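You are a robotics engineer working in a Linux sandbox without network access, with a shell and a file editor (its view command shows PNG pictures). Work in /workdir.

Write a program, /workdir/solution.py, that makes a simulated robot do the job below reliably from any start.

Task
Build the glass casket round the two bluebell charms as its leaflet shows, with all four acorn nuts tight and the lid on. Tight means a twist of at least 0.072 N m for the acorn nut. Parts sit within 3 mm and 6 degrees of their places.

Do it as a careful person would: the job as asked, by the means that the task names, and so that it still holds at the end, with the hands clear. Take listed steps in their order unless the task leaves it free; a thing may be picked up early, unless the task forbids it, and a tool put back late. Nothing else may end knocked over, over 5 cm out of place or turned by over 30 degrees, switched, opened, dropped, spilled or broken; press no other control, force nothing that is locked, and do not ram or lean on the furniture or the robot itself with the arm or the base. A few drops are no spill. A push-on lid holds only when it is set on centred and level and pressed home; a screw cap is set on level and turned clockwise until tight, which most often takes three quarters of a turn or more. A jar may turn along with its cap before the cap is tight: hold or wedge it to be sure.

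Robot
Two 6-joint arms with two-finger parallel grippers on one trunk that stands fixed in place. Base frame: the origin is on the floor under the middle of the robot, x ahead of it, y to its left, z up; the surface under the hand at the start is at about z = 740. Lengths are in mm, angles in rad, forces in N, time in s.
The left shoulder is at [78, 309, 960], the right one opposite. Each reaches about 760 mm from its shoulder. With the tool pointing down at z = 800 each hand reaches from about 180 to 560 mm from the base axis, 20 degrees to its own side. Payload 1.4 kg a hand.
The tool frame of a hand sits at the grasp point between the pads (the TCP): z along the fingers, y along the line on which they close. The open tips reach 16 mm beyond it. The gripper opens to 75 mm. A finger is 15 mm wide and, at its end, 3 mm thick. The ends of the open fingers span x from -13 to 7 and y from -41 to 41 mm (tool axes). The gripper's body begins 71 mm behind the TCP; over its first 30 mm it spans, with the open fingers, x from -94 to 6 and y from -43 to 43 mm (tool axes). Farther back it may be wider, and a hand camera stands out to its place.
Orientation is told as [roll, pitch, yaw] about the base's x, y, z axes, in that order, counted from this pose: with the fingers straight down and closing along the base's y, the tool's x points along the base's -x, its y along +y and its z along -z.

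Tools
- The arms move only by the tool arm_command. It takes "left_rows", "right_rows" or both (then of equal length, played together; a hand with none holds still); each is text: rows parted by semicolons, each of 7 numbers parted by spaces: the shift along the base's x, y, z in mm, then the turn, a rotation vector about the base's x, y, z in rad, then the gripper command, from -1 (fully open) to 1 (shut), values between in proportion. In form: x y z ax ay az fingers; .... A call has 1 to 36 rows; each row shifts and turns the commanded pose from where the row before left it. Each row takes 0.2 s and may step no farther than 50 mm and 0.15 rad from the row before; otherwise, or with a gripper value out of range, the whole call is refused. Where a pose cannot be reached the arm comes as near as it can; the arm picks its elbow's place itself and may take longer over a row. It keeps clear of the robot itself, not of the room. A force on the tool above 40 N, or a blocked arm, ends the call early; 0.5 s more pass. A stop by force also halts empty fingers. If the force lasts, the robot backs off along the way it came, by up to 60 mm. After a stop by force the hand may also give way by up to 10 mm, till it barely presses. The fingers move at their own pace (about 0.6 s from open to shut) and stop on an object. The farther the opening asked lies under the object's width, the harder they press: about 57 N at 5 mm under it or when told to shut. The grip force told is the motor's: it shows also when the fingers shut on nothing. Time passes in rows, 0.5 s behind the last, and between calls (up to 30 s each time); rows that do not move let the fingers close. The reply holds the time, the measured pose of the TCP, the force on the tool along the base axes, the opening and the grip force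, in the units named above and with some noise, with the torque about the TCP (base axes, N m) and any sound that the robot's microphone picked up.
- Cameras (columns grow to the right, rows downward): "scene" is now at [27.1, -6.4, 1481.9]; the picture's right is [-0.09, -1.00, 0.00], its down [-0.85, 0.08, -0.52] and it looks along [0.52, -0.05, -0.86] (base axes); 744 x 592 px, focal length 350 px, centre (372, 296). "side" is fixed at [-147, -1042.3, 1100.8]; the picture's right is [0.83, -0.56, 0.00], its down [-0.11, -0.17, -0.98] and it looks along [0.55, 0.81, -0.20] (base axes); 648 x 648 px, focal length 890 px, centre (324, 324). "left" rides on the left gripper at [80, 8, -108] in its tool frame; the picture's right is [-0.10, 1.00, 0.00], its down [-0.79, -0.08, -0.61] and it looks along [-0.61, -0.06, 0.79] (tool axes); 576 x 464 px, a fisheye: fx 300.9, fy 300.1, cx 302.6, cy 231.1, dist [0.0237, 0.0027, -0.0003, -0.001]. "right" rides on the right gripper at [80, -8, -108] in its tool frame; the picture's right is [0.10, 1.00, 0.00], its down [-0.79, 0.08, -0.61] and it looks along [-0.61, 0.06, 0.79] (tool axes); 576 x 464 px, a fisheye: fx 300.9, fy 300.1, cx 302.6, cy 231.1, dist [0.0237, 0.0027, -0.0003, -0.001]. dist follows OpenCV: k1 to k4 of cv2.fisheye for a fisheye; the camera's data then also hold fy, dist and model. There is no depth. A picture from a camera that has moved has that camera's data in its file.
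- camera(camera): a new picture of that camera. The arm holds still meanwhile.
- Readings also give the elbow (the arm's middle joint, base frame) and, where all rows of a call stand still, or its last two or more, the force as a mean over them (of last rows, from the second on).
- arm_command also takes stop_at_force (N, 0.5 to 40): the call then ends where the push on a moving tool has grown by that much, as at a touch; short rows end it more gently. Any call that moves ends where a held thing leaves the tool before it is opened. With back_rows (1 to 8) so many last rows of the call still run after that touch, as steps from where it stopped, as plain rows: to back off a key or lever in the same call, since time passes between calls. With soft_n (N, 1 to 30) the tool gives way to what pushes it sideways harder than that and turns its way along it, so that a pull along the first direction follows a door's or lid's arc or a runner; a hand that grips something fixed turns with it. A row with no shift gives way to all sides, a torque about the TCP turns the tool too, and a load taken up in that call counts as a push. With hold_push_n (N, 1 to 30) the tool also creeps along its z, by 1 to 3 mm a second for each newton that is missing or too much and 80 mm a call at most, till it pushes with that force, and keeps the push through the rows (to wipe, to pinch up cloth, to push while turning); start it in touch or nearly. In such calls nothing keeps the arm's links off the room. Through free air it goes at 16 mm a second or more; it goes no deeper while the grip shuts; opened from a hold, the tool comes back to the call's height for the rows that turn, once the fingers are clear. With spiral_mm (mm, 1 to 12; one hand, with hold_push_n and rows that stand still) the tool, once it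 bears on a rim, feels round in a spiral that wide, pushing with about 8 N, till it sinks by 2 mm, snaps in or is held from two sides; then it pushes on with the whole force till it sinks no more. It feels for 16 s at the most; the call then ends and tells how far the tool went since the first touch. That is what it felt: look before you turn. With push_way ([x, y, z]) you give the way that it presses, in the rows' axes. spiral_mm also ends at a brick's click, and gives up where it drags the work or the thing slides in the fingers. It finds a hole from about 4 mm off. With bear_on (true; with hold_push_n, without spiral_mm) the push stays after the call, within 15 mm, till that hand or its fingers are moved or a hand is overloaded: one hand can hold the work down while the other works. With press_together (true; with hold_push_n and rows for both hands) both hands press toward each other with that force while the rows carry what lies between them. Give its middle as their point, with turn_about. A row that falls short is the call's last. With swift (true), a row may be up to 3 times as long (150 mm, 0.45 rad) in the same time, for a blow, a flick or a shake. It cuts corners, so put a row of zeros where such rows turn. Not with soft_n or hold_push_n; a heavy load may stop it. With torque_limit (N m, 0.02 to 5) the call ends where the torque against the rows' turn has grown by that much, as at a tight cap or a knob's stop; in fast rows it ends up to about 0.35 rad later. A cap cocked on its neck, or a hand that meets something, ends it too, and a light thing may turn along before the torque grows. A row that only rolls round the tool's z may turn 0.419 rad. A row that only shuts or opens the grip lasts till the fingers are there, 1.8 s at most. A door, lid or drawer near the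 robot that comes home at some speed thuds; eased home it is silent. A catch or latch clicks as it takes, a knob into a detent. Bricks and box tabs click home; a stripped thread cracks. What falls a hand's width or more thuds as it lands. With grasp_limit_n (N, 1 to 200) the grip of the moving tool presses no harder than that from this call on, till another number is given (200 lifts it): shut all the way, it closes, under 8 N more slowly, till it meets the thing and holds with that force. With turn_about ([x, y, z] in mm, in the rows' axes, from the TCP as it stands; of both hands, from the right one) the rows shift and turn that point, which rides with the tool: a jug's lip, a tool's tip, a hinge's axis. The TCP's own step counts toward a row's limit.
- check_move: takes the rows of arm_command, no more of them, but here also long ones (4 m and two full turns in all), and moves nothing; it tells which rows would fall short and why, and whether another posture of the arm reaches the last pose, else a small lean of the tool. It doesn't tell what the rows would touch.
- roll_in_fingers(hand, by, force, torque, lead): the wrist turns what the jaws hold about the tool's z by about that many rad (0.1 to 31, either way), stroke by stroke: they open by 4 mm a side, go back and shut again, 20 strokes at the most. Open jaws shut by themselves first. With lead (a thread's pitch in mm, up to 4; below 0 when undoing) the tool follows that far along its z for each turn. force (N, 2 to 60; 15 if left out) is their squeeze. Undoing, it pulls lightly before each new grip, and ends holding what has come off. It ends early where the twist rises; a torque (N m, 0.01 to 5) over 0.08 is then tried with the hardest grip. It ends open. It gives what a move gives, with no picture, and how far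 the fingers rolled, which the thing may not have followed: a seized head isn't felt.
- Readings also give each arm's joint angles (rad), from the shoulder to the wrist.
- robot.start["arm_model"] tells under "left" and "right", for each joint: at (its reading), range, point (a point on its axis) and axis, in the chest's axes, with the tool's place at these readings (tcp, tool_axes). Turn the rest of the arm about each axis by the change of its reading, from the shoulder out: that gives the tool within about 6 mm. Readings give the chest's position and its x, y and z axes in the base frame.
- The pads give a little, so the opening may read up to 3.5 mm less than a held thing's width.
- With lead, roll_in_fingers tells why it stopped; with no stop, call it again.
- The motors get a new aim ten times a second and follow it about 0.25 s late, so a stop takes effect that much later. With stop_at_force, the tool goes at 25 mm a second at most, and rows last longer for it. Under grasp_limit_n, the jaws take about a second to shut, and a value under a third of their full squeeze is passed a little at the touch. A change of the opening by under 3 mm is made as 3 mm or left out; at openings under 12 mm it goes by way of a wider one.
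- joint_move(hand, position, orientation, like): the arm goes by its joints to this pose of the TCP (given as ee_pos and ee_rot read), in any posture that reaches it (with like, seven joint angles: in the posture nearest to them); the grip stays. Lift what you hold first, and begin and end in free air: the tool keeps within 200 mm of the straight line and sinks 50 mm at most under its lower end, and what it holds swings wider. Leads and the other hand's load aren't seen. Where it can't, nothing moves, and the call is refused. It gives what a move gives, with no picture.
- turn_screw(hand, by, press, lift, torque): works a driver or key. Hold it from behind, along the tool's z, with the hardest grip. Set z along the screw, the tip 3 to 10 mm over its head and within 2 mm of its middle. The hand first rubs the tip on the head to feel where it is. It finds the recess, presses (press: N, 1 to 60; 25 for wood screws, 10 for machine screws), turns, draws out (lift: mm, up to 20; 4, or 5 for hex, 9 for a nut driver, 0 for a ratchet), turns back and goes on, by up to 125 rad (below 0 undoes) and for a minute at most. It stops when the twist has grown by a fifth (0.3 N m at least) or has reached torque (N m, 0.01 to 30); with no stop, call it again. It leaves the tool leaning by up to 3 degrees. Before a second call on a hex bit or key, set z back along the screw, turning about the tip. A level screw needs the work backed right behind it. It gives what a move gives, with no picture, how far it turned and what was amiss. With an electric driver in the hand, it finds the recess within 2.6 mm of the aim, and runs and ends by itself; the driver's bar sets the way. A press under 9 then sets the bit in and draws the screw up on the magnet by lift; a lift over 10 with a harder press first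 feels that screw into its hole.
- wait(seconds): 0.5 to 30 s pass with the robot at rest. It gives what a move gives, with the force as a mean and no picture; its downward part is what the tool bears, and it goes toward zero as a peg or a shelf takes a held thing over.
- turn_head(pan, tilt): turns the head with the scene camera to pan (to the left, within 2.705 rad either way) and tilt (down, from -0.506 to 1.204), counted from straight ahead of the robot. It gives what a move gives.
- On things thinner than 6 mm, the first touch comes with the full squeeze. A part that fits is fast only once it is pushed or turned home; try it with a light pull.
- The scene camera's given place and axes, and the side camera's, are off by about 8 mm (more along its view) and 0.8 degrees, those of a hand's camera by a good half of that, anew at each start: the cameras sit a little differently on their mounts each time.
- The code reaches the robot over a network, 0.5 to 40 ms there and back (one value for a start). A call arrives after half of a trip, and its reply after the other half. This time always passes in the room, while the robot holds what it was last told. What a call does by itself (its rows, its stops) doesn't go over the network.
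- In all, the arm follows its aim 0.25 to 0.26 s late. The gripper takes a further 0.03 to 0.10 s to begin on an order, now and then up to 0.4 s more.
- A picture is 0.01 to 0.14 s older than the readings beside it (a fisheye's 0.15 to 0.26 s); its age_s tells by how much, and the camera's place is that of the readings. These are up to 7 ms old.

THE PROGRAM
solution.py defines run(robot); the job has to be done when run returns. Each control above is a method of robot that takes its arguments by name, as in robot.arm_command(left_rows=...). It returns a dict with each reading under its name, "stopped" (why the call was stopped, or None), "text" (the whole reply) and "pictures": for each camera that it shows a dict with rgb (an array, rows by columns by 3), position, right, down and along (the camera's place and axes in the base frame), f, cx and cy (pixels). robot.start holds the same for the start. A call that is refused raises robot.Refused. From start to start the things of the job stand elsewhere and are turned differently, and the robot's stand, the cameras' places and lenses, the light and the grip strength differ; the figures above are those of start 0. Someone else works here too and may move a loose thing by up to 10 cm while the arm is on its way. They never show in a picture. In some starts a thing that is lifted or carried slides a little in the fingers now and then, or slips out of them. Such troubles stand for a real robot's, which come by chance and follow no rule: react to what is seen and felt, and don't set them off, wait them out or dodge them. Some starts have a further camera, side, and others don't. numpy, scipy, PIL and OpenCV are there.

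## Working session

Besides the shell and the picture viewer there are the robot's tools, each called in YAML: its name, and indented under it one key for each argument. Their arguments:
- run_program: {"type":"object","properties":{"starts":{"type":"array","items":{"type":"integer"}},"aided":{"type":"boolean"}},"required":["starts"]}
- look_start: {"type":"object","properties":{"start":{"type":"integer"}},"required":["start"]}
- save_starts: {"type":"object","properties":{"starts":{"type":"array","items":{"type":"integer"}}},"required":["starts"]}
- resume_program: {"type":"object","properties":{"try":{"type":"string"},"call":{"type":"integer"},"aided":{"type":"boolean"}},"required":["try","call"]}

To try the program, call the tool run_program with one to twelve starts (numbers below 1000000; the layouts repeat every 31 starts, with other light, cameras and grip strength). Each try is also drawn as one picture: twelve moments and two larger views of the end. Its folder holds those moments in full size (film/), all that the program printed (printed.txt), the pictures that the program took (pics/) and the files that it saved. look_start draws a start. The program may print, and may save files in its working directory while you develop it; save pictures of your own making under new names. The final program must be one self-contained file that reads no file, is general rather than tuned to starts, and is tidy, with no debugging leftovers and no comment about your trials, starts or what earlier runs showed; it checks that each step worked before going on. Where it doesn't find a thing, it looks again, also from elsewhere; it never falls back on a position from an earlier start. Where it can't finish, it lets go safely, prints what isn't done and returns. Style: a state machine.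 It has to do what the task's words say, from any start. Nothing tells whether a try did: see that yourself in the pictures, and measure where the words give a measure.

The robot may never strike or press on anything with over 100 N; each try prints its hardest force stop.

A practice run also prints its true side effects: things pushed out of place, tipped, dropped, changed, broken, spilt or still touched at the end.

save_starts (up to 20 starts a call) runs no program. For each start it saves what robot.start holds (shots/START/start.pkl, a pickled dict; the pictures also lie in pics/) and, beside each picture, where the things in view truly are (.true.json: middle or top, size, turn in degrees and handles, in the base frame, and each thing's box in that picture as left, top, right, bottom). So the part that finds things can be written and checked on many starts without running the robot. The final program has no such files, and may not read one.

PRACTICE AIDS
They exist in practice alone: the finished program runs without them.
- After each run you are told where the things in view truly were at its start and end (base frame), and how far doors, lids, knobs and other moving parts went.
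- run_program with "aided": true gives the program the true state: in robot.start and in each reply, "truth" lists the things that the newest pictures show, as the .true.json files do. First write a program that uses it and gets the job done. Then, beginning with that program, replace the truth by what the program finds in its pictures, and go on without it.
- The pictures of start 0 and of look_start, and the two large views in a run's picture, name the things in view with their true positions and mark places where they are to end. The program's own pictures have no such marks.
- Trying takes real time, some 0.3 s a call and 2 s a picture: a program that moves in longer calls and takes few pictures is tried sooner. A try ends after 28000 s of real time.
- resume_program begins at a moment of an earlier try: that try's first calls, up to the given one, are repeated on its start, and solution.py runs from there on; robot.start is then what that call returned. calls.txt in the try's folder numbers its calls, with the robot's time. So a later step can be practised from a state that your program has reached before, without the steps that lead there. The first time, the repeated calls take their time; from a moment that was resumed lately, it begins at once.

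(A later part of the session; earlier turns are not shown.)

```bash
cd /workdir && cat src/h_worker.py
```

```text
# ---------------------------------------------------------------- fetching and seating parts

RADIUS = {"charm": 36, "nut": 22}


class Worker(Surveyor):
    """Handles single parts, looking before each grasp and each fit."""

    site = attempt = None

    def confirm(self, view, thing):
        """Corrects a part's pose by a look from just above it. Tells how far off it was."""
        before, carrier = thing.pose, self.carrier(thing)
        if carrier is not None:
            if not sight(self, view, carrier) and not sight(self, view, carrier, within=110):
                raise Lost(carrier)
            spread = (2, 0.3, 0.05, 0.01, 0.002, 0.005) if thing.kind in PANES else (1, 1, 0.3, 0.01, 0.01, 0.02)
            fit = refine([view.brass(400) if thing.kind == "charm" else view], thing.shape, thing.pose, spread, 4, axes=thing.pose[:3, :3])
            say('   confirm', thing.kind, fit.score, dif(thing.pose, fit.pose))
            thing.pose, found = fit.pose, fit.score > 0.18
        elif thing.kind == "nut":
            found = self.confirm_nut(view, thing)
        elif thing.kind == "charm":
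            view = view.lit(thing.place)
            starts = slide(view, thing.shape, [thing.pose], span_of(view, thing.middle, 6))
            fit = best(refine([view], thing.shape, T, (3, 3, 1, 0.002, 0.002, 0.03), 4, thing.pose) for T in starts)
            say('   confirm charm', fit.score, fit.pose is not None and dif(thing.pose, fit.pose))
            found = fit.score > 0.18
            thing.pose = fit.pose if found else thing.pose
        elif rests(thing.kind, thing.pose):
            found = sight(self, view, thing, 25)
        else:
            fit = search(view, thing.shape, thing.pose, 25)
            found = fit.score > 0.25
            thing.put(fit.pose if found else thing.pose)
        if not found:
            raise Lost(thing)
        return norm(thing.place - before[:3, 3])

    def confirm_nut(self, view, nut):
        match, move = outline_match(view.brass(), nut.pose, span_of(view, nut.middle, 6))
        line = view.ray(view.pixel(nut.middle) + move) @ view.pose[:3, :3].T
        miss = np.cross(line, np.cross(view.pose[:3, 3] - nut.middle, line))
        say('   confirm nut', match, miss)
        if match < 0.35:
            return False
        nut.views = nut.views + [view]
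        fit = fit_nut(self.scene, nut.views, nut.middle, 7, stands(nut))
        say('   refit nut', fit.score, dif(nut.pose, fit.pose))
        if fit.pose[:3, 2] @ nut.pose[:3, 2] < 0.9:
            nut.pose = fit.pose
            raise Trouble("a nut lies otherwise than it seemed to")
        nut.pose = shift(*miss[:2]) @ nut.pose
        return True

    def take_hold(self, thing, plan):
        arm, grip = plan.arm, plan.grip
        say('take', thing.kind, arm.name, 'tilt', round(grip.tilt / DEG), 'cost', plan.cost, show(thing.pose), '->', show(plan.target))
        arm.grip, self.attempt = 1 - grip.opening / 37.5, (thing, plan)
        for _ in range(3):
            arm.travel(above(arm, thing.pose @ grip.pose, {"nut": 28, "charm": 28, "rack": 60}.get(thing.kind, 42)))
            if self.confirm(arm.look(), thing) < 8:
                break
        if arm.spare(thing.pose @ grip.pose) < 3:
            raise Trouble("the %s is out of reach" % thing.kind)
        grasp(arm, thing, grip)
        arm.plan, arm.origin = plan, thing.pose
        return arm

    def fetch(self, thing, plan):
        """Picks a part up the way that the plan says, and lifts it clear."""
        arm, carrier = self.take_hold(thing, plan), self.carrier(thing)
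        if carrier is not None:
            seat, carrier.anchor = carrier.parts.pop(thing), None
            if carrier.kind == "rack":
                thing.groove = seat
        if thing.kind == "charm" or stands(thing):
            self.measure_hold(arm)
        arm.rise(30)
        return arm

    def measure_hold(self, arm):
        """Looks where a charm or nut has come to sit between the pads, while its height is still known."""
        arm.send([], hold=1)
        thing, view = arm.held, arm.look()
        T = arm.pose @ arm.hold
        fit = refine([view.brass(400) if thing.kind == "charm" else view], thing.shape, T, (2, 0.3, 0.1, 0.005, 0.005, 0.04), 6,
                     axes=rz(heading(arm.pose @ pose(DOWN))))
        say('   gripped', thing.kind, fit.score, fit.count, dif(arm.hold, inv(arm.pose) @ fit.pose))
        if fit.score > 0.2:
            arm.hold = inv(arm.pose) @ fit.pose

    def check_hold(self, arm, view, loose=1.0):
        """Corrects the pose of the held part, which may have slid down or swung between the pads."""
        thing, T = arm.held, arm.pose @ arm.hold
        if thing.kind in (*PANES, "nut"):
            return
        spread, axes = np.array((3, 1, 3, 0.03, 0.05, 0.02)) * loose, arm.pose[:3, :3]
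        if thing.kind == "charm":
            view, spread, axes = view.brass(400), (0.3, 0.2, 0.5, 0.005, 0.02, 0.01), rz(heading(arm.pose @ pose(DOWN)))
        elif facing(view, T) < 0.35:
            spread = spread / 5
        fit, pads = refine([view], thing.shape, T, spread, 6, axes=axes), arm.pose @ shift(1, 0, 13)
        starts = [shift(z=-drop) @ pads @ pose(ry(swing)) @ inv(pads) @ T
                  for drop in np.arange(0, 9, 1.5) for swing in np.arange(-24, 25, 3) * DEG]
        starts = [start for start in starts if facing(view, start) > 0.05]
        rivals = [refine([view], thing.shape, start, spread, 6, axes=axes) for start in slide(view, thing.shape, starts, 1)[:8]]
        rival = best(rival for rival in rivals if facing(view, rival.pose) > 0.04)
        say('   hold', thing.kind, fit.score, fit.count, dif(arm.hold, inv(arm.pose) @ fit.pose), rival.score, rival.count, rival.pose is not None and dif(fit.pose, rival.pose))
        if rival.score > fit.score + 0.07 and rival.score * rival.count > 1.1 * fit.score * fit.count:
            fit = rival
        if fit.score > 0.2 and (fit is rival or thing.kind != "charm"):
            arm.hold = inv(arm.pose) @ fit.pose

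    def set_down(self, arm, target):
        """Sets the held part on the table or its board."""
        thing = arm.held
        arm.travel(above(arm, target @ inv(arm.hold), 25))
        if thing.kind not in SMALL:
            self.check_hold(arm, arm.look(), 1 + (thing.kind == "rim"))
            if arm.spare(target @ inv(arm.hold)) < 5 or arm.room(target @ inv(arm.hold), table=False) < -3:
                arm.hold = inv(arm.plan.grip.pose)
            arm.settle(above(arm, target @ inv(arm.hold), 10), (1.5, 1.5, 4), 1.5 * DEG, 3)
        press_down(arm, target @ inv(arm.hold), 0)
        say('   down', dif(target, arm.pose @ arm.hold))
        release(arm, arm.plan.grip.opening)
        if thing.kind != "nut" or stands(thing):
            thing.put(flat(*thing.place[:2], target[2, 3] if thing.kind == "rim" else TABLE, heading(thing.pose)))
        thing.studied = False

    def look_again(self, arm, thing):
        """Finds a large part that the hand has just let go of."""
        arm.send([], hold=1)
        view = arm.look()
        if not sight(self, view, thing, 25) and not sight(self, view, thing, within=60, turn=0.5):
            raise Lost(thing)

    def shift_to(self, thing, chosen):
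        if chosen is None:
            raise Trouble("no way to move the " + thing.kind)
        self.set_down(self.fetch(thing, chosen), chosen.target)

    def peek(self, arm, hover):
        """Finds the casket from beside a pose in which the held part would hide it."""
        aside = [arm.within_reach(shift(*side * unit(hover[:2, 1]), rise) @ hover) for rise in (15, 45) for side in (90, -90)]
        for T in sorted(aside, key=lambda T: 1000 * (arm.spare(T) < 8 or arm.room(T) < 12) + 10 * T[2, 3] + arm.distance(T[:3, 3]))[:2]:
            arm.travel(T)
            view = arm.look()
            self.check_hold(arm, view)
            if sight(self, view, self.base, 12, 0.25) or sight(self, view, self.base, within=110, turn=0.8):
                return
        raise Lost(self.base)

    def line_up(self, arm, seat, height, within, holder=None):
        """Brings the held part to that height over its seat in the casket, by looks. Gives the hand's pose at the seat."""
        holder, hides = holder or self.base, arm.held.kind in COVERS
        hover = max(height + 16, STUD_TOP + 6 - seat[2, 3])

        def goal(z):
            return shift(z=z) @ holder.pose @ seat @ inv(arm.hold)

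        if hides:
            self.peek(arm, goal(hover))
        arm.travel(above(arm, goal(0), hover))
        for k in range(6):
            view = arm.look()
            self.check_hold(arm, view)
            if not sight(self, view, holder, 5 if k or hides else 12, 0.25) and not hides:
                raise Lost(holder)
            miss = between(arm.pose @ arm.hold, goal(height) @ arm.hold)
            say('   miss', miss[:3], miss[3:] / DEG)
            if k and norm(miss[:2]) < within * (0.9 + 0.1 * k) and abs(miss[5]) < within / 60 and abs(miss[2]) < 2.5:
                break
            if arm.spare(goal(0)) < 2:
                raise Trouble("the %s cannot be seated as it is held" % arm.held.kind)
            if k == 0:
                if hover > height + 16:
                    arm.settle(goal(hover - 10), (1, 1, 3), 0.8 * DEG, 4)
                arm.glide(goal(height + 1), pace=6, hold=1)
            arm.settle(goal(height), (0.6 * within, 0.6 * within, 1.5), within / 90, 8)
            arm.send([], hold=1)
        holder.anchor = None
        return goal(0)

    def insert(self, arm, seat, entry, within, press=3.0, holder=None):
        """Slides the held part to its seat. `entry` is how far above it the part begins to go in."""
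        for attempt in range(3):
            goal = self.line_up(arm, seat, entry + 3 + 3 * attempt, within, holder)
            inside = shift(z=entry - 3) @ goal
            short = press_down(arm, inside, 1, beyond=1)
            say('   entry', short, dif(inside, arm.pose))
            for radius in (3.5, 5.0):
                if short > 0.5:
                    wiggle(arm, radius)
                    short = press_down(arm, inside, 2, beyond=1, follow=False)
                    say('   wiggle', short, dif(inside, arm.pose))
            if short <= 0.5:
                short = press_down(arm, goal, press)
                say('   end', short, dif(goal, arm.pose))
                if short < max(2, entry / 4):
                    return arm.relax(9)
            arm.rise(entry + 14 + goal[2, 3] - arm.pose[2, 3], 6)
        raise Trouble("the %s does not go to its seat" % arm.held.kind)

    def inspect(self, arm, thing):
        """From above a part in the casket, and then from the side, looks how it sits. Gives its pose in the casket."""
        arm.send([], hold=1)
        views, roll = [], wrap(heading(arm.pose @ pose(DOWN)) - arm.azimuth(thing.place))
        for turn in (None, roll - 1.3 * np.sign(roll), roll / 2, -roll / 2):
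            if turn is not None:
                arm.travel(arm.viewpoint(thing.middle, turn, distance=70))
            view = arm.look()
            if sight(self, view, self.base, 12, 0.25) or sight(self, view, self.base, within=60):
                views.append(view)
            if len(views) == 2:
                break
        if not views:
            raise Lost(self.base)
        for view in views:
            register(view, self.base)
        if thing.kind in PANES:
            spread, starts = (1, 1, 3, 0.02, 0.02, 0.005), [shift(z=z) @ thing.pose for z in range(0, 46, 3)]
        else:
            views = [view.lit(thing.place) for view in views]
            spread, starts = (3, 3, 2, 0.05, 0.05, 0.08), [thing.pose] + slide(views[0], thing.shape, [thing.pose], 16, True)
        fits = [refine(views, thing.shape, T, spread, 6) for T in starts]
        fit = best(fits) if best(fits).score > fits[0].score + 0.03 else fits[0]
        say('   inspect', thing.kind, fit.score, fit.count, dif(self.base.parts[thing], inv(self.base.pose) @ fit.pose))
        if fit.score < 0.18:
            del self.base.parts[thing]
            raise Lost(thing)
        return inv(self.base.pose) @ fit.pose

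    def put_back(self, arm):
        """Returns the held part to where it can lie."""
        thing = arm.held
        if thing.kind in PANES:
            rack = self.scene.one("rack")
            self.insert(arm, thing.groove, 12, 0.9, 1, rack)
            release(arm, 14)
            rack.parts[thing] = thing.groove
        elif thing.kind == "rack":
            release(arm, arm.plan.grip.opening, 60)
        elif thing is self.base or thing.kind == "rim" and rests("rim", arm.origin):
            self.set_down(arm, arm.origin)
        else:
            poses = [T for T, _ in self.resting_poses(thing) if reach_cost(arm, T @ inv(arm.hold)) < 5 and arm.room(T @ inv(arm.hold), table=False) > 5]
            if not poses:
                raise Trouble("no place to put the %s down" % thing.kind)
            self.set_down(arm, poses[0])

    def spots(self, thing, count=24, arms=None, yaw=0.0):
        """Poses at free places on the table that lie well for the arms, with what speaks against each."""
        casket = self.site or self.base
        free = np.minimum(self.scene.free_around(GRID, [thing]), casket.distance(np.c_[GRID, np.full(len(GRID), TABLE + 4)]) - 25)
        if thing.kind in SMALL:
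            free -= RADIUS[thing.kind]
        else:
            outline = apply(flat(0, 0, 0, yaw), frame(*thing.solids[:, 1, :2].max(0), 0, 16))[:, :2]
            cells = (GRID[:, None] + outline - GRID[0]) / GRID_PITCH
            chart = free.reshape(-1, int(np.ptp(GRID[:, 1]) / GRID_PITCH) + 1)
            free = np.minimum(free, map_coordinates(chart, cells.T, order=1).min(0) - 4)
        near = np.min([norm(GRID - shoulder(arm.side)[:2], axis=1) for arm in arms or self.arms], axis=0)
        far = np.max([norm(GRID - shoulder(arm.side)[:2], axis=1) for arm in self.arms], axis=0)
        cost = (np.maximum(near - 380, 0) + np.maximum(260 - near, 0)) / 25 + np.maximum(far - 400, 0) / 150
        cost += np.maximum(20 - free, 0) / 5 + np.maximum(70 - self.scene.inside(GRID), 0) / 12 * (thing.kind == "nut")
        cost[free < 0] = np.inf
        found = []
        for _ in range(count):
            i = cost.argmin()
            if cost[i] < np.inf:
                found.append((flat(*GRID[i], TABLE, yaw), cost[i]))
                cost[norm(GRID - GRID[i], axis=1) < 30] = np.inf
        return found

    def resting_poses(self, thing, ways=None, arms=None):
        """Other poses on the table, with their costs; with `ways`, those from which one of these leads on."""
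        yaws = np.arange(12) * np.pi / 6
        if thing.kind not in SMALL:
            poses = [(T @ pose(rz(turn)), cost) for yaw in yaws[:6] + heading(self.scene.one("rim board").pose)
                     for T, cost in self.spots(thing, 16, arms, yaw) for turn in HALVES]
        elif thing.kind == "nut" and not stands(thing):
            poses = [(lying(T[:2, 3], yaw, TABLE), cost) for T, cost in self.spots(thing, arms=arms) for yaw in yaws]
        else:
            poses = [(T @ pose(rz(yaw)), cost) for T, cost in self.spots(thing, arms=arms) for yaw in yaws]
        poses = [(T, cost + (0 if ways is None else onward_cost(ways, T)) + 10 * (norm(T[:3, 3] - thing.place) < 25)) for T, cost in poses]
        return sorted((entry for entry in poses if entry[1] < np.inf), key=lambda entry: entry[1])

    def put_aside(self, thing):
        if thing.kind in SMALL and not thing.studied:
            self.study(thing)
        self.shift_to(thing, plan(self, thing, self.resting_poses(thing)))

    def plan_for(self, thing, seats):
        """A plan that takes a part to one of its seats in the casket, if need be after laying it down elsewhere."""
        targets = [(self.base.pose @ seat, 0) for seat in seats]
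        for k in range(4):
            if thing.kind in SMALL and not thing.studied and self.carrier(thing) is None:
                self.study(thing)
            choices = seating_grips(thing)
            chosen = plan(self, thing, targets, choices, end_cost=seating_cost)
            if chosen is not None and (chosen.cost < 20 + 10 * k or self.carrier(thing) is not None):
                return chosen
            staging = plan(self, thing, self.resting_poses(thing, endings(self, thing, targets, choices)))
            if staging is not None:
                self.shift_to(thing, staging)
            elif chosen is not None:
                return chosen
            else:
                self.free(thing)
        raise Trouble("no way to bring the %s to its seat" % thing.kind)
```

```bash
cd /workdir && cat src/g_handling.py
```

```text
# ---------------------------------------------------------------- ways to hold the parts

TIP_CORNERS = np.array([(6.7, 0, 16.8), (-4.2, 0, 16.2)])
TILTS = np.arange(-35, 46, 5) * DEG
QUARTERS = np.arange(4) * np.pi / 2
HALVES = QUARTERS[::2]
COVERS = ("rim", "lid")


class Grip:
    """The tool's pose on a thing, with the width between the pads and the opening to come in with.

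    The fingertips go no lower than `floor`; at 0, they feel for what the thing lies on.
    """

    def __init__(self, point, yaw, tilt, depth, floor, width, opening, force, cost=0.0, lean=0.0):
        T = hand_pose((0, 0, 0), yaw, tilt, lean)
        T[:3, 3] = point - T[:3, :3] @ (1, 0, 16.5 - depth)
        T[2, 3] += max(floor - apply(T, TIP_CORNERS)[:, 2].min(), 0)
        self.pose, self.tilt, self.width, self.opening, self.force, self.cost = T, tilt, width, opening, force, cost
        self.feels = apply(T, TIP_CORNERS)[:, 2].min() < 0.01 and floor == 0


def grips(thing):
    if thing.kind == "base":
        return [Grip((x, y, 47), yaw, tilt, 12, 0, 12, 34, 60, abs(tilt) * 10)
                for x, y in STUDS for yaw in QUARTERS for tilt in TILTS]
    if thing.kind == "cushion":
        return [Grip((0, 0, 6), yaw, tilt, 4, 2, 58, 75, 35, abs(tilt - 0.1) * 10) for yaw in HALVES for tilt in TILTS]
    if thing.kind == "charm":
        across = [Grip((0, 0, 3), yaw + turn, tilt, 4.5, 0, 34, 46, 25, abs(tilt) * 10 + abs(turn) * 2)
                  for yaw in HALVES for turn in np.arange(-45, 46, 15) * DEG for tilt in TILTS]
        # From the disc's far side to the tip of the bail.
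        along = [Grip(rz(turn) @ (15 * np.cos(turn) - 6, -15 * np.sin(turn), 3), yaw + turn + np.pi / 2, tilt, 4.5, 0, 34, 66, 25,
                      abs(tilt) * 10 + 8 + abs(turn) * 15) for yaw in HALVES for turn in np.arange(-15, 16, 5) * DEG for tilt in TILTS]
        return across + along
    if thing.kind == "lid":
        return [Grip((0, 0, 21), yaw, tilt, 7, 12, 14, 34, 40, abs(tilt) * 10 + 6 * abs(np.cos(yaw)))
                for yaw in np.arange(12) * np.pi / 6 for tilt in TILTS]
    if thing.kind == "rim":
        bars = [(x, y, 0) for x in (-15, 0, 15) for y in (37.5, -37.5)]
        bars += [(x, y, np.pi / 2) for x in (57.5, -57.5) for y in (-15, 0, 15)]
        floor = -4 if thing.place[2] > TABLE + 8 else 0
        return [Grip((x, y, 2), along + yaw, tilt, 5, floor, 13, 24, 60, abs(tilt) * 8 + np.hypot(x, y) / 15 - 2.5)
                for x, y, along in bars for yaw in HALVES for tilt in TILTS]
    if thing.kind == "nut":
        return upright_nut_grips(TILTS) if stands(thing) else LYING_NUT_GRIPS
    return [Grip((0, 0, PANE_HEIGHT - 7), yaw, tilt, 8, 0, 3, 20, 50, abs(tilt) * 10) for yaw in HALVES for tilt in TILTS]


def seating_grips(thing):
    """The grips from which the camera sees well enough how a part goes to its seat."""
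    choices = [grip for grip in grips(thing) if thing.kind != "charm" or abs(grip.tilt) < 21 * DEG and grip.opening < 50]
    for grip in choices if thing.kind in COVERS else ():
        grip.cost += max(grip.tilt / DEG - 20, 0)
    return choices


def rail_grips(lean=0.0):
    """Grips on the rack's rails. One that leans must be light, or it would tip the rack."""
    return [Grip((0, (k - 1.5) * PANE_PITCH, 15), yaw, tilt, 4, 10, 15.8, 30, 8 if lean else 40, abs(tilt) * 10, lean)
            for k in range(4) for yaw in HALVES for tilt in TILTS]


def rake_grips():
    """Grips near the end of one of the rim's bars, with the fingers pointing along it."""
    ends = [(-39.5 * s, y, (1 - s) * np.pi / 2) for s in (1, -1) for y in (37.5, -37.5)]
    ends += [(x, -19 * s, s * np.pi / 2) for s in (1, -1) for x in (57.5, -57.5)]
    return [Grip((x, y, 2.7), yaw, tilt, 0, -1.5, 13, 24, 60) for x, y, yaw in ends for tilt in np.arange(35, 56, 4) * DEG]


def upright_nut_grips(tilts):
    return [Grip((0, 0, 4), yaw, tilt, 5.5, 0, 12.8, 26, 30, abs(tilt) * 10)
            for yaw in np.arange(24) * np.pi / 12 for tilt in tilts]


def lying_nut_grip(yaw, skew, tilt, aside=0.0):
    """A grip across a lying nut. `pointing` tells how far the fingers lean toward its flat end."""
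    width = 12.8 * np.cos(skew) + 16 * abs(np.sin(skew))
    grip = Grip(rz(yaw + skew) @ (aside, 0, 6.4), yaw + skew, tilt, 7, 0, 12.8, width + 14, 30, abs(tilt) * 4 + abs(skew) * 15 + abs(aside))
    grip.pointing = -tilt * np.cos(yaw) * (skew == aside == 0)
    if skew == aside == 0:
        grip.pose[0, 3] -= apply(grip.pose, TIP_CORNERS)[:, 0].min() + NUT_MIDDLE - 0.6 if grip.pointing > 0.2 else 2
    grip.pose = inv(lying((0, 0), 0, 0)) @ grip.pose
    return grip


LYING_NUT_GRIPS = [lying_nut_grip(*way) for way in itertools.product(HALVES, np.arange(-80, 81, 20) * DEG, TILTS)]
LYING_NUT_GRIPS += [lying_nut_grip(*way) for way in itertools.product(HALVES, np.arange(-80, 91, 10) * DEG, TILTS[1::3], (-3, 3))]
UPRIGHTING_GRIPS = [grip for grip in LYING_NUT_GRIPS if grip.pointing > 0.4]


class Plan:
    def __init__(self, arm, grip, target, cost):
        self.arm, self.grip, self.target, self.cost = arm, grip, target, cost


def reach_cost(arm, T, lift=15):
    """How near the arm is to the end of its reach at a pose, and that much above it."""
    spare = arm.spare(T)
    if spare >= 8:
        spare = min(spare, arm.spare(shift(z=lift) @ T))
    return np.inf if spare < 8 or arm.distance(T[:3, 3]) < 130 else max(45 - spare, 0) ** 2 / 150


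def seating_cost(arm, T):
    return 2 * reach_cost(arm, T, 60)


def failure_cost(arm, grip, thing):
    return 6 * sum(other is arm and norm(between(failed.pose, grip.pose)[3:]) < 0.22 for other, failed in thing.failures)


def room_cost(arm, T, gap, thing, ignore=()):
    """How tight it is for the hand to come down to a pose."""
    points = placed(arm.side, T, hand_points(gap))
    if thing.kind in ("charm", "nut"):
        points[:, 2] = np.maximum(points[:, 2], points[:, 2].min() + 5)
    ignore = [thing, *thing.parts, *ignore]
    room = min(arm.scene.clearance(points + (0, 0, z), ignore, table=False) for z in (0, 12, 30))
    room = min(room, apply(T, BULK_POINTS)[:, 2].min() - TABLE - 5)
    return np.inf if room < 0.5 else max(7 - room, 0) ** 2 / 4


def pick_cost(rig, thing, ignore=(), choices=None):
    """How hard it is to pick a thing up, at best."""
    picks = [(grip.cost + reach_cost(arm, thing.pose @ grip.pose), arm, grip) for arm in rig.arms for grip in choices or grips(thing)]
    least = np.inf
    for cost, arm, grip in sorted(picks, key=lambda pick: pick[0]):
        if cost < least:
            least = min(least, cost + room_cost(arm, thing.pose @ grip.pose, grip.opening, thing, ignore))
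    return least


def plan(rig, thing, targets, choices=None, arms=None, end_cost=reach_cost):
    """The best arm and grip to bring a thing to one of the targets (pose, cost), or None."""
    chosen, least, picks = None, np.inf, []
    for arm, grip in itertools.product(arms or rig.arms, grips(thing) if choices is None else choices):
        picks.append((grip.cost + failure_cost(arm, grip, thing) + reach_cost(arm, thing.pose @ grip.pose), arm, grip))
    for cost, arm, grip in sorted(picks, key=lambda pick: pick[0]):
        if cost >= least:
            break
        cost += room_cost(arm, thing.pose @ grip.pose, grip.opening, thing)
        if cost >= least:
            continue
        ends = [(cost + extra + end_cost(arm, target @ grip.pose), target)
                for target, extra in (targets(grip) if callable(targets) else targets) if cost + extra < least]
        for total, target in sorted(ends, key=lambda end: end[0])[:60]:
            if total >= least:
                break
            total += room_cost(arm, target @ grip.pose, grip.width + 6, thing)
            if total < least:
                chosen, least = Plan(arm, grip, target, total), total
    return chosen


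def endings(rig, thing, targets, choices, count=30):
    """The best ways to hold a thing at the targets: (cost, arm, grip)."""
    ways = sorted(((grip.cost + extra + seating_cost(arm, target @ grip.pose), arm, grip, target)
                   for arm, grip, (target, extra) in itertools.product(rig.arms, choices, targets)), key=lambda way: way[0])
    found = []
    for cost, arm, grip, target in ways:
        if cost == np.inf or len(found) == count:
            break
        cost += room_cost(arm, target @ grip.pose, grip.width + 6, thing)
        if cost < np.inf:
            found.append((cost, arm, grip))
    return found


def onward_cost(ways, T):
    return min((cost + reach_cost(arm, T @ grip.pose) for cost, arm, grip in ways), default=np.inf)


# ---------------------------------------------------------------- picking up and setting down

def above(arm, T, height):
    return arm.within_reach(shift(z=height) @ T, 8)


def grasp(arm, thing, grip):
    """Comes down on a thing from just above, and shuts the hand on it."""
    goal, touches = thing.pose @ grip.pose, grip.feels and (thing.kind == "nut" or slant(thing.pose) < 3 * DEG)
    if arm.glide(shift(z=4) @ goal, hold=1):
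        raise Trouble("the hand met something over the " + thing.kind)
    if touches:
        arm.settle(shift(z=2.5) @ goal, (1.2, 1.2, 2.5), 1.0 * DEG, 4)
        high = press_down(arm, goal, 0, beyond=6)
        say('   touch', high, dif(goal, arm.pose))
        if high > {"nut": 6.5, "charm": 5}.get(thing.kind, 3.5):
            raise Trouble("the fingers came down on the " + thing.kind)
    else:
        arm.settle(goal, (1.5, 1.5, 1.0), 1.0 * DEG, 5)
        arm.relax()
    gap = arm.shut(grip.force)
    if not max(grip.width - 5, 1) < gap < grip.opening - 6:
        release(arm, grip.opening)
        raise Lost(thing, "was missed by the fingers")
    hold = inv(arm.pose) @ shift(z=(arm.pose[2, 3] - goal[2, 3]) * touches) @ thing.pose
    hold[1, 3] -= apply(hold, grip.pose[:3, 3])[1]
    arm.held, arm.hold, arm.least_gap, thing.anchor = thing, hold, 0.55 * gap, None


def release(arm, opening, rise=45):
    arm.held = None
    arm.open_to(opening)
    arm.rise(rise, 15)


def press_down(arm, goal, press=3.0, beyond=8.0, follow=True):
    """Lowers the hand until it bears on something or is beyond the goal. Tells how far above the goal it ends."""
    if arm.pose[2, 3] - goal[2, 3] > 9:
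        arm.glide(shift(z=4) @ goal, pace=6, hold=1)
    heights = [np.inf, arm.pose[2, 3]]
    for _ in range(14 + int(press / 2)):
        move = (goal[:3, 3] - arm.pose[:3, 3]) * (follow and arm.push < 4)
        stopped = arm.nudge((*np.clip(move[:2], -0.7, 0.7), -2.5), hold=1)
        heights.append(arm.pose[2, 3])
        bears = (arm.push > 7.5 + press or arm.force[2] > 13 + 1.5 * press) and heights[-3] - heights[-1] < 1.6
        if stopped or bears or heights[-1] < goal[2, 3] - beyond:
            break
    return heights[-1] - goal[2, 3]


def wiggle(arm, radius):
    """Works the hand round in a small spiral and back to its middle, keeping its push."""
    u = np.arange(1, 25) / 24
    size, angle = radius * np.minimum(np.sqrt(u / 0.7), (1 - u) / 0.3), 8 * np.pi * u
    arm.send([moved(arm.aim, np.array([r * np.cos(a), r * np.sin(a), 0, 0, 0, r / 300 * np.sin(2.3 * a)]))
              for r, a in zip(size, angle)], hold=1)
```

```bash
cd /workdir && cat src/i_reach.py dev/dbg.py dev/main.py build.py ev.py
```

```text
# ---------------------------------------------------------------- things beyond reach

def hook_pose(place, direction, bar, aside, pitch, margin):
    """Pose of the rim round a place, with one bar on the table `margin` beyond it and the rest pitched up."""
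    inner, half = (31, 51) if bar % 2 else (51, 31)
    edge = flat(*place[:2], TABLE + 0.5, direction) @ shift(margin + 13, aside * (half - margin))
    return edge @ pose(ry(pitch)) @ shift(-inner - 13) @ pose(rz(-bar * np.pi / 2))


class Gatherer(Worker):
    """Brings into reach what lies too far: small things with the rim as a rake, panes by sliding their rack."""

    rack_home = None

    def free(self, thing):
        """Makes a thing that cannot be picked up as it lies easier to get at."""
        loose = [other for other in self.scene.all("cushion", "lid", *SMALL) if other is not thing and self.carrier(other) is None]
        for other in sorted(loose, key=lambda other: norm(other.place - thing.place))[:3]:
            if pick_cost(self, other) < np.inf and pick_cost(self, thing, [other]) < pick_cost(self, thing) - 5:
                return self.put_aside(other)
        thing.studied = False
        if thing.kind not in SMALL or self.carrier(self.scene.one("rim")) is not None:
            raise Trouble("the %s cannot be reached" % thing.kind)
        self.rake(thing)

    def free_run(self, arm, thing, direction):
        """The places through which a small thing can be drawn in that direction."""
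        radius = 18 if thing.kind == "charm" else 10
        ignore = self.scene.all(*SMALL) + self.scene.all("nut board") * bool(thing.corners()[:, 2].max() > TABLE + 17)
        run = thing.middle + np.outer(np.arange(0, 161, 8), rz(direction)[:, 0])
        room = self.scene.free_around(run, ignore)
        stop = (room < min(radius + 4, room[0] - 1)) | (np.array([arm.distance(p) for p in run]) < 570)
        return run[:np.r_[stop, True].argmax()]

    def rake_path(self, arm, grip, thing, start, run):
        """The rim's poses while it draws a thing along the run, as far as rim and hand stay clear."""
        skin, small, path, lift = Thing("rim", None).skin(), self.scene.all("rim", *SMALL), [], 0
        highest = 10 if thing.corners()[:, 2].max() > TABLE + 17 else 1.5
        for place in run:
            T = shift(*(place - run[0])) @ start
            while self.scene.clearance(apply(shift(z=lift) @ T, skin), small, table=False) < 1 and lift <= highest:
                lift += 1
            T = shift(z=lift) @ T
            hand = placed(arm.side, T @ grip.pose, hand_points(13))
            if lift > highest or self.scene.clearance(hand, small, table=False) < 1.5 or arm.spare(T @ grip.pose) < 8:
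                break
            path.append(T)
        return path

    def plan_rake(self, thing):
        """The best way to drop the rim over a thing and draw it nearer: a plan, and the rim's path."""
        rim, arm, radius = self.scene.one("rim"), self.nearest_arm(thing.middle), 17 if thing.kind == "charm" else 9
        outward, skin, starts = arm.azimuth(thing.middle), rim.skin(), []
        for grip in rake_grips():
            T = rim.pose @ grip.pose
            cost = reach_cost(arm, T) + room_cost(arm, T, grip.opening, rim, self.scene.all("rim board"))
            bars = [bar for bar in range(4) if rz(bar * np.pi / 2)[:, 0] @ grip.pose[:3, 3] < 0 and cost < np.inf]
            for bar, turn, aside, pitch, margin in itertools.product(
                    bars, np.arange(-48, 49, 8) * DEG, (-1, 0, 1), np.arange(0, 19, 3) * DEG, (3.5, 6, 10)):
                start = hook_pose(thing.middle, outward + turn, bar, aside, pitch, radius + margin)
                total = cost + reach_cost(arm, start @ grip.pose) * 1.5 + 25 / margin + 10 * pitch
                if total < np.inf and apply(start @ grip.pose, BULK_POINTS)[:, 2].min() > TABLE + 7:
                    starts.append((total, grip, start, outward + turn, margin))
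        runs = {k: self.free_run(arm, thing, outward + np.pi + k * 8 * DEG) for k in range(-7, 8)}
        chosen, route, least = None, None, np.inf
        for cost, grip, start, direction, margin in sorted(starts, key=lambda entry: entry[0]):
            if cost >= least:
                break
            landing = apply(start, skin)
            room = min(self.scene.clearance(landing, [rim, thing], table=False),
                       self.scene.clearance(landing, self.scene.all("rim", "nut board", "rim board", *SMALL), table=False) - 4)
            if room < 1:
                continue
            cost += max(4 - room, 0) + 4 * (thing.distance(landing).min() < 1)
            for k, run in runs.items():
                askew = abs(outward + k * 8 * DEG - direction)
                if askew > 25 * DEG or len(run) < 4 or cost + 8 * askew + max(arm.distance(run[-1]) - 610, 0) / 3 >= least:
                    continue
                path = self.rake_path(arm, grip, thing, start, run)
                end = run[max(len(path) - 2, 0)]
                total = cost + 8 * askew + max(arm.distance(end) - 610, 0) / 3
                if len(path) > 3 and total < least:
                    chosen, route, least = Plan(arm, grip, start, total), (path, end), total
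        return chosen, route

    def rake(self, thing):
        rim = self.scene.one("rim")
        chosen, route = self.plan_rake(thing)
        if chosen is None:
            raise Trouble("the %s cannot be raked" % thing.kind)
        path, end = route
        arm = self.fetch(rim, chosen)
        arm.travel(above(arm, path[0] @ inv(arm.hold), 30))
        self.check_hold(arm, arm.look(), 2)
        goals = [T @ inv(arm.hold) for T in path]
        if arm.spare(goals[0]) < 4:
            goals = [T @ chosen.grip.pose for T in path]
        arm.settle(shift(z=15) @ goals[0], (1.5, 1.5, 3), 1.0 * DEG, 5)
        say('   rake over', dif(goals[0], arm.pose), arm.spare(goals[0]))
        press_down(arm, goals[0], 0, beyond=3)
        say('   rake down', dif(goals[0], arm.pose)); arm.send([], hold=1); arm.look()
        for goal in goals[1:]:
            if arm.glide(shift(z=-1.5) @ goal, hold=0):
                break
        say('   rake end', dif(goals[-1], arm.pose)); arm.send([], hold=1); arm.look()
        arm.nudge(4 * unit(path[0][:3, 3] - path[-1][:3, 3]), hold=0)
        arm.rise(35)
        thing.put(shift(*(end - thing.middle)) @ thing.pose)
        for other in self.scene.all(*SMALL):
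            other.studied &= norm(other.place - thing.place) > 150
        self.set_down(arm, arm.origin)
        self.study(thing)

    def rack_cost(self, rack, T):
        """What speaks against sliding the rack to a pose."""
        step, footprint = between(rack.pose, T), np.array(frame(65, 95, 0, 16))
        way = [moved(rack.pose, step * u) for u in np.linspace(0, 1, 7)[1:]]
        points = np.vstack([apply(A, footprint) for A in way]) + 4 * UP
        now = self.scene.clearance(apply(rack.pose, footprint) + 4 * UP, [rack, *rack.parts], table=False)
        room = self.scene.clearance(points, [rack, *rack.parts], table=False)
        if room < min(4, now - 1) or self.scene.inside([T[:3, 3]])[0] < 55:
            return np.inf
        return max(15 - room, 0) / 3 + max(-self.scene.inside(apply(T, footprint)).min(), 0) / 8

    def plan_rack(self):
        """A plan that slides the rack to where the panes that are left can be picked up."""
        rack, targets, least = self.scene.one("rack"), [], np.inf
        pane = max(rack.parts, key=lambda pane: self.nearest_arm(pane.place).distance(pane.place))
        steps = itertools.product(range(-180, 21, 10), range(-150, 151, 15), [0], [0], [0], np.arange(-48, 49, 12) * DEG)
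        for cost, step in sorted(((norm(step[:2]) / 12 + 8 * abs(step[5]), step) for step in steps)):
            T = moved(rack.pose, np.array(step))
            there = T @ rack.parts[pane]
            arm = self.nearest_arm(there[:3, 3])
            if cost < least + 3 and arm.distance(there[:3, 3]) < 625:
                cost += min(grip.cost + 2 * reach_cost(arm, there @ grip.pose) for grip in grips(pane))
                cost += self.rack_cost(rack, T) if cost < least + 3 else np.inf
                if cost < np.inf:
                    targets.append((T, cost))
                    least = min(least, cost)
        chosen = plan(self, rack, targets, rail_grips())
        if chosen is None:
            inward = self.nearest_arm(rack.place).azimuth(rack.place) + np.pi
            targets = [shift(*45 * rz(inward + a)[:, 0]) @ rack.pose for a in (0, 0.3, -0.3, 0.6, -0.6)]
            chosen = plan(self, rack, [(T, self.rack_cost(rack, T) + k) for k, T in enumerate(targets)],
                          [grip for lean in (8, -8) for grip in rail_grips(lean * DEG)])
        return chosen

    def plan_rack_home(self):
        rack = self.scene.one("rack")
        step = between(self.rack_home, rack.pose)
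        targets = [moved(self.rack_home, step * (*[min(left / norm(step[:3]), 1)] * 3, 0, 0, 0)) for left in (0, 12, 24, 34)]
        return plan(self, rack, [(T, 2 * k + min(self.rack_cost(rack, T), 50)) for k, T in enumerate(targets)], rail_grips())

    def slide_rack(self, chosen):
        rack = self.scene.one("rack")
        if chosen is None:
            raise Trouble("no way to slide the rack")
        arm = self.take_hold(rack, chosen)
        self.rack_home = rack.pose if self.rack_home is None else self.rack_home
        start, goal = arm.pose, chosen.target @ inv(arm.hold)
        step = between(start, goal)
        count = int(max(norm(step[:3]) / 15, abs(step[5]) / 0.1)) + 1
        for u in np.r_[np.arange(1, count + 1) / count, 1]:
            if arm.glide(moved(start, step * u), pace=5, hold=0) or norm(arm.aim[:3, 3] - arm.reading[:3, 3]) > 18:
                break
        say('   slid', dif(goal, arm.pose), arm.force)
        release(arm, chosen.grip.opening, 65)
        rack.put(flat(*rack.place[:2], TABLE, heading(rack.pose)))
        self.look_again(arm, rack)
import pickle, time, traceback, io, base64, zlib
np.set_printoptions(precision=2, suppress=True, linewidth=170)
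LOG=[]
CALLS=[0]
def say(*a): print('[%d]'%CALLS[0],*[np.round(x,2) if isinstance(x,(float,np.floating)) else x for x in a])
def show(T): return '(%.1f %.1f %.1f yaw %.1f slant %.1f)'%(*T[:3,3],heading(T)/DEG,slant(T)/DEG)
def dif(A,B):
    e=between(A,B);return '(%.2f %.2f %.2f | %.2f %.2f %.2f)'%(*e[:3],*e[3:]/DEG)
class Spy:
    def __init__(s,r): s.r=r; s.start=r.start; s.Refused=r.Refused; s.last_truth=None; s.see(r.start)
    def see(s,rep):
        if rep.get('truth'): s.last_truth=rep['truth']
    def __getattr__(s,n):
        def f(**k):
            CALLS[0]+=1
            rep=getattr(s.r,n)(**k); s.see(rep)
            if rep.get('stopped'): say('STOP',n,rep['stopped'])
            if 'sound' in rep.get('text','') or 'hear' in rep.get('text',''): say('SOUND',[l for l in rep['text'].split('\n') if 'sound' in l or 'hear' in l])
            return rep
        return f
_look=Arm.look
def look(self,*a,**k):
    v=_look(self,*a,**k); v.index=CALLS[0]
    LOG.append(dict(index=v.index,arm=self.name,q=v.q,slack=v.slack,gap=v.gap,pose=v.pose,tool=self.pose,mount=self.mount,errors=self.errors.copy(),lens={k:x for k,x in v.picture.items()},
        things=[(t.kind,t.pose.copy()) for t in self.scene.things],hold=self.hold,truth=self.rig.robot.last_truth))
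    LOG[-1]['lens']['rgb']=cv2.imencode('.png',v.rgb)[1]
    return v
Arm.look=look
def dump(): pickle.dump(LOG,open('log.pkl','wb'))
class _P(pickle.Pickler):
    def persistent_id(s,o):
        if isinstance(o,type) and globals().get(o.__name__) is o: return o.__name__
        if isinstance(o,Spy): return '!robot'
        if isinstance(o,View): return ('!view',{k:v for k,v in o.picture.items() if k!='rgb'},cv2.imencode('.png',o.hidden)[1].tobytes())
def checkpoint(name,obj):
    f=io.BytesIO();_P(f).dump((CALLS[0],obj));open('ck_%s.pkl'%name,'wb').write(f.getvalue());say('CHECKPOINT',name)
def blank(lens,h):
    h=cv2.imdecode(np.frombuffer(h,np.uint8),0);v=View({**lens,'rgb':np.zeros(h.shape+(3,),np.uint8)});v.hidden=h;return v
def restore(robot,data=None):
    class U(pickle.Unpickler):
        def persistent_load(s,i): return robot if i=='!robot' else None if i=='!none' else blank(*i[1:]) if type(i) is tuple else globals()[i]
    CALLS[0],obj=U(io.BytesIO(data or zlib.decompress(base64.b64decode(RESUME[min(RESUME,key=lambda t:abs(t-robot.start['time']))])))).load()
    w=obj[0];old=w.__dict__.pop('seated',[])
    for t in w.scene.things: t.__dict__.setdefault('seated',t in old);t.__dict__.setdefault('failures',[])
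    if not w.scene.all('guard'): w.scene.add('guard',np.eye(4))
    w.__dict__.setdefault('forgotten',[])
    upgrade_arms(w)
    return obj
def upgrade_arms(w):
    if len(w.left.errors)==25: return
    for a in w.arms:
        a.errors=np.r_[a.errors,np.zeros(6)];a.middle=np.array([400.,300*a.side,950]);_,points,axes=chain(a.side,inverse(a.side,hand_pose(a.middle,0))[0]);a.trim=np.cross(axes,points-a.middle).T
    if w.sightings:
        old=np.array(w.anchors)[:,:3].copy()
        for _ in range(3): w._solve()
        T=rigid_match(old,np.array(w.anchors)[:,:3])
        for t in w.scene.things+[w.site]*bool(w.site):
            if t.kind not in('slab','guard'): t.pose=T@t.pose
        w.head_error=T@w.head_error;w.scene.outline=apply(T,np.c_[w.scene.outline,0*w.scene.outline[:,0]])[:,:2].astype(np.float32)
def truth_of(robot,name): return [t for t in robot.last_truth if t['name']==name]
def truth_survey(rig):
    robot=rig.robot;sc=rig.scene
    for a in rig.arms: a.swing([hand_pose((230,470*a.side,970),.7*a.side)]);a.parked=True
    rig.call('turn_head',pan=0,tilt=.95);robot.camera(camera='scene')
    for n,k,z in(('casket base','base',740),('casket rim','rim',757),('casket lid','lid',740),('velvet cushion','cushion',740),('casket rim','rim board',740),('acorn board','nut board',740)):
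        for t in truth_of(robot,n): sc.add(k,flat(*t['centre'][:2],z,(t['yaw']+90*(k=='nut board'))*DEG))
    ps=sorted(truth_of(robot,'long pane')+truth_of(robot,'short pane'),key=lambda t:t['centre'][0])
    c=np.mean([t['centre'] for t in ps],0);R=sc.add('rack',flat(*c[:2],740,ps[0]['yaw']*DEG))
    for k,t in enumerate(ps): R.parts[sc.add(t['name'],R.pose@shift(0,(k-1.5)*48,8))]=shift(0,(k-1.5)*48,8)
    for t in truth_of(robot,'bluebell charm'):
        T=flat(*t['centre'][:2],t['centre'][2]-6,t['yaw']*DEG+np.pi/2);sc.add('charm',T)
    for t in truth_of(robot,'acorn nut'):
        sc.add('nut',shift(*t['centre'])@pose(rz(t['yaw']*DEG)@rx(t['tilt']*DEG))@shift(z=-9))
def guarded(f):
    def run(robot):
        t0=time.time()
        try: f(Spy(robot))
        except Exception: print(traceback.format_exc()[-600:])
        finally: dump();say('real time',time.time()-t0)
    return run
MOVES=[]
_send=Arm.send
def send(self,aims,hold=2,**o):
    q0=self.q;r=_send(self,aims,hold,**o)
    MOVES.append(dict(call=CALLS[0],arm=self.name,known=self.aim_known,q0=q0,q=self.q,qa=inverse(self.side,self.aim)[0],n=len(aims),hold=hold,force=self.force,pose=self.pose,gap=self.gap,opt=o));return r
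Arm.send=send
_dump=dump
def dump(): _dump();pickle.dump(MOVES,open('moves.pkl','wb'))
_sight=sight
def sight(rig,view,thing,*a,**k):
    old=thing.pose;an=thing.anchor;r=_sight(rig,view,thing,*a,**k)
    if not QUIET or not r: say('sight',view.arm.name,thing.kind,r,dif(old,thing.pose),an,thing.anchor)
    return r
QUIET=False
_say=say
DETAIL=[]
def say(*a):
    line='[%d] '%CALLS[0]+' '.join(str(np.round(x,2) if isinstance(x,(float,np.floating)) else x) for x in a)
    DETAIL.append(line)
    if not QUIET: print(line)
def tell(*a): say(*a);QUIET and print(DETAIL[-1])
_dump2=dump
def dump(): _dump2();open('detail.txt','w').write('\n'.join(DETAIL)+'\n')
def sight(rig,view,thing,*a,**k):
    old=thing.pose;an=thing.anchor;r=_sight(rig,view,thing,*a,**k);say('sight',view.arm.name,thing.kind,r,dif(old,thing.pose),an,thing.anchor);return r
STOP_AT=globals().get('STOP_AT');START_AT=globals().get('START_AT')
_print=print
def print(*a):
    if a and not str(a[0]).startswith('['): tell(*a)
    else: _print(*a)
@guarded
def run(robot):
    if robot.start['time']>0: w,state=restore(robot);state=START_AT or state;w.setbacks=0
    else: w,state=Builder(robot),'survey';pickle.dump(robot.last_truth,open('truth0.pkl','wb'))
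    t0=time.time()
    while state is not None and state!=STOP_AT:
        say('STATE',state,round(time.time()-t0),getattr(w,'reply',{}).get('time'))
        state=w.step(state)
        checkpoint('%04d_%s'%(CALLS[0],state),(w,state))
        if w.setbacks>MAXSET: break
    tell('END',state,'setbacks',w.setbacks,'tight',len(w.tight),'seated',sum(t.seated for t in w.scene.things))
import sys,glob,base64,zlib,pickle,pickletools,os
src=''.join(open(f).read() for f in sorted(glob.glob('/workdir/src/*.py')))
extra='';res={}
for n in sys.argv[1:]:
    if n.endswith('.pkl'):
        d=open(n,'rb').read();call=next(a for op,a,_ in pickletools.genops(d) if op.name.startswith('BININT'))
        t=[float(l.split()[1]) for l in open(os.path.dirname(n)+'/calls.txt') if l.split()[0]==str(call)][0]
        res[t]=base64.b64encode(zlib.compress(d));print(os.path.dirname(n).split('/')[-1],'call',call,'time',t)
    elif '=' in n: extra+='\n'+n+'\n'
    else: extra+='\n\n'+open('/workdir/dev/'+n+'.py').read()
if res: extra+='\nRESUME=%r\n'%res
open('/workdir/solution.py','w').write(src+extra)
compile(src+extra,'solution.py','exec')
import sys,re
run=sys.argv[1];lo,hi=(int(sys.argv[2]),int(sys.argv[3])) if len(sys.argv)>3 else (0,99999)
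full=len(sys.argv)>3
for l in open(f'/workdir/runs/{run}/detail.txt'):
    m=re.match(r'\[(\d+)\] (.*)',l)
    if not m or not lo<=int(m[1])<=hi: continue
    t=m[2].strip()
    if not t or t.startswith('CHECKPOINT') : continue
    if full:
        if not t.startswith('fit ') or len(sys.argv)>4: print(m[1],t[:170])
        continue
    s=re.match(r'sight \w+ (\w+) (\w+) \((\S+) (\S+) (\S+) \| \S+ \S+ (\S+)\)',t)
    if s:
        if int(m[1])>60 and (s[2]=='False' or max(abs(float(s[3])),abs(float(s[4])),abs(float(s[6])))>4): print(m[1],t[:150])
    elif re.match(r'(site|STOP|SOUND|SHORT|\w+: |wiggle|END)',t): print(m[1],t[:170])
```

```bash
cd /workdir && python3 ev.py 042_start120 && python3 ev.py 042_start105 | head -60
```

```text
73 site (370.0 10.0 740.0 yaw 90.0 slant 0.0) 7.64
170 fit_charms: the charm is not in its place
225 STOP arm_command stopped in row 5 (right hand): the held thing left the tool; the commanded pose is now the measured one
226 fit_charms: the rim slipped out of the fingers
239 sight right rim False (0.00 0.00 0.00 | 0.00 0.00 0.00) 9 9
239 fit_charms: the rim is not where it was
251 sight right rim True (30.24 8.12 1.89 | 0.00 0.00 0.15) 9 10
253 sight right rim False (0.00 0.00 0.00 | 0.00 0.00 0.00) 10 10
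253 fit_charms: the rim is not where it was
265 sight right rim True (30.42 7.92 1.09 | 0.00 0.00 0.16) 11 12
267 sight right rim False (0.00 0.00 0.00 | 0.00 0.00 0.00) 12 12
267 fit_charms: the rim is not where it was
279 sight right rim True (28.93 8.14 0.01 | 0.00 0.00 0.12) 13 14
281 sight right rim False (0.00 0.00 0.00 | 0.00 0.00 0.00) 14 14
281 fit_charms: the rim is not where it was
286 sight right rim False (0.00 0.00 0.00 | 0.00 0.00 0.00) None None
286 sight right rim False (0.00 0.00 0.00 | 0.00 0.00 0.00) None None
301 STOP arm_command stopped in row 8 (right hand): the held thing left the tool; the commanded pose is now the measured one
302 fit_charms: the rim slipped out of the fingers
308 sight right rim False (0.00 0.00 0.00 | 0.00 0.00 0.00) None None
308 sight right rim False (0.00 0.00 0.00 | 0.00 0.00 0.00) None None
429 sight left rack True (4.50 4.40 0.17 | 0.00 0.00 0.23) None 17
628 sight right rim False (0.00 0.00 0.00 | 0.00 0.00 0.00) None None
628 fit_rim: the rim is not where it was
633 sight right rim False (0.00 0.00 0.00 | 0.00 0.00 0.00) None None
633 sight right rim False (0.00 0.00 0.00 | 0.00 0.00 0.00) None None
987 fit_nuts: the nut is not where it was
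987 END recover setbacks 9 tight 0 seated 10
74 site (370.0 90.0 740.0 yaw 90.0 slant 0.0) 10.15
188 sight right rim True (3.00 -5.05 -0.28 | 0.00 0.00 -0.85) None 7
354 fit_panes: the long pane is not in its place
601 fit_panes: the long pane is not in its place
841 sight left base True (-4.33 1.50 0.26 | 0.00 0.00 0.30) None 25
1396 sight left base False (0.00 0.00 0.00 | 0.00 0.00 0.00) None None
1396 sight left base True (-14.27 20.44 0.23 | 0.00 0.00 -23.17) None 51
1405 sight left base False (0.00 0.00 0.00 | 0.00 0.00 0.00) None None
1405 sight left base True (-3.99 9.83 -0.38 | 0.00 0.00 -11.23) None 52
1426 sight right base False (0.00 0.00 0.00 | 0.00 0.00 0.00) 53 53
1433 tighten_nuts: the right hand misses the rim
1442 sight right base False (0.00 0.00 0.00 | 0.00 0.00 0.00) None None
1448 tighten_nuts: the right hand misses the rim
1456 sight right base False (0.00 0.00 0.00 | 0.00 0.00 0.00) None None
1462 tighten_nuts: the right hand misses the rim
1470 sight right base False (0.00 0.00 0.00 | 0.00 0.00 0.00) None None
1475 tighten_nuts: the right hand misses the rim
1484 sight right base False (0.00 0.00 0.00 | 0.00 0.00 0.00) None None
1490 tighten_nuts: the right hand misses the rim
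1499 sight right base False (0.00 0.00 0.00 | 0.00 0.00 0.00) None None
1504 tighten_nuts: the right hand misses the rim
1512 sight right base False (0.00 0.00 0.00 | 0.00 0.00 0.00) None None
1518 tighten_nuts: the right hand misses the rim
1518 END recover setbacks 9 tight 0 seated 12
```

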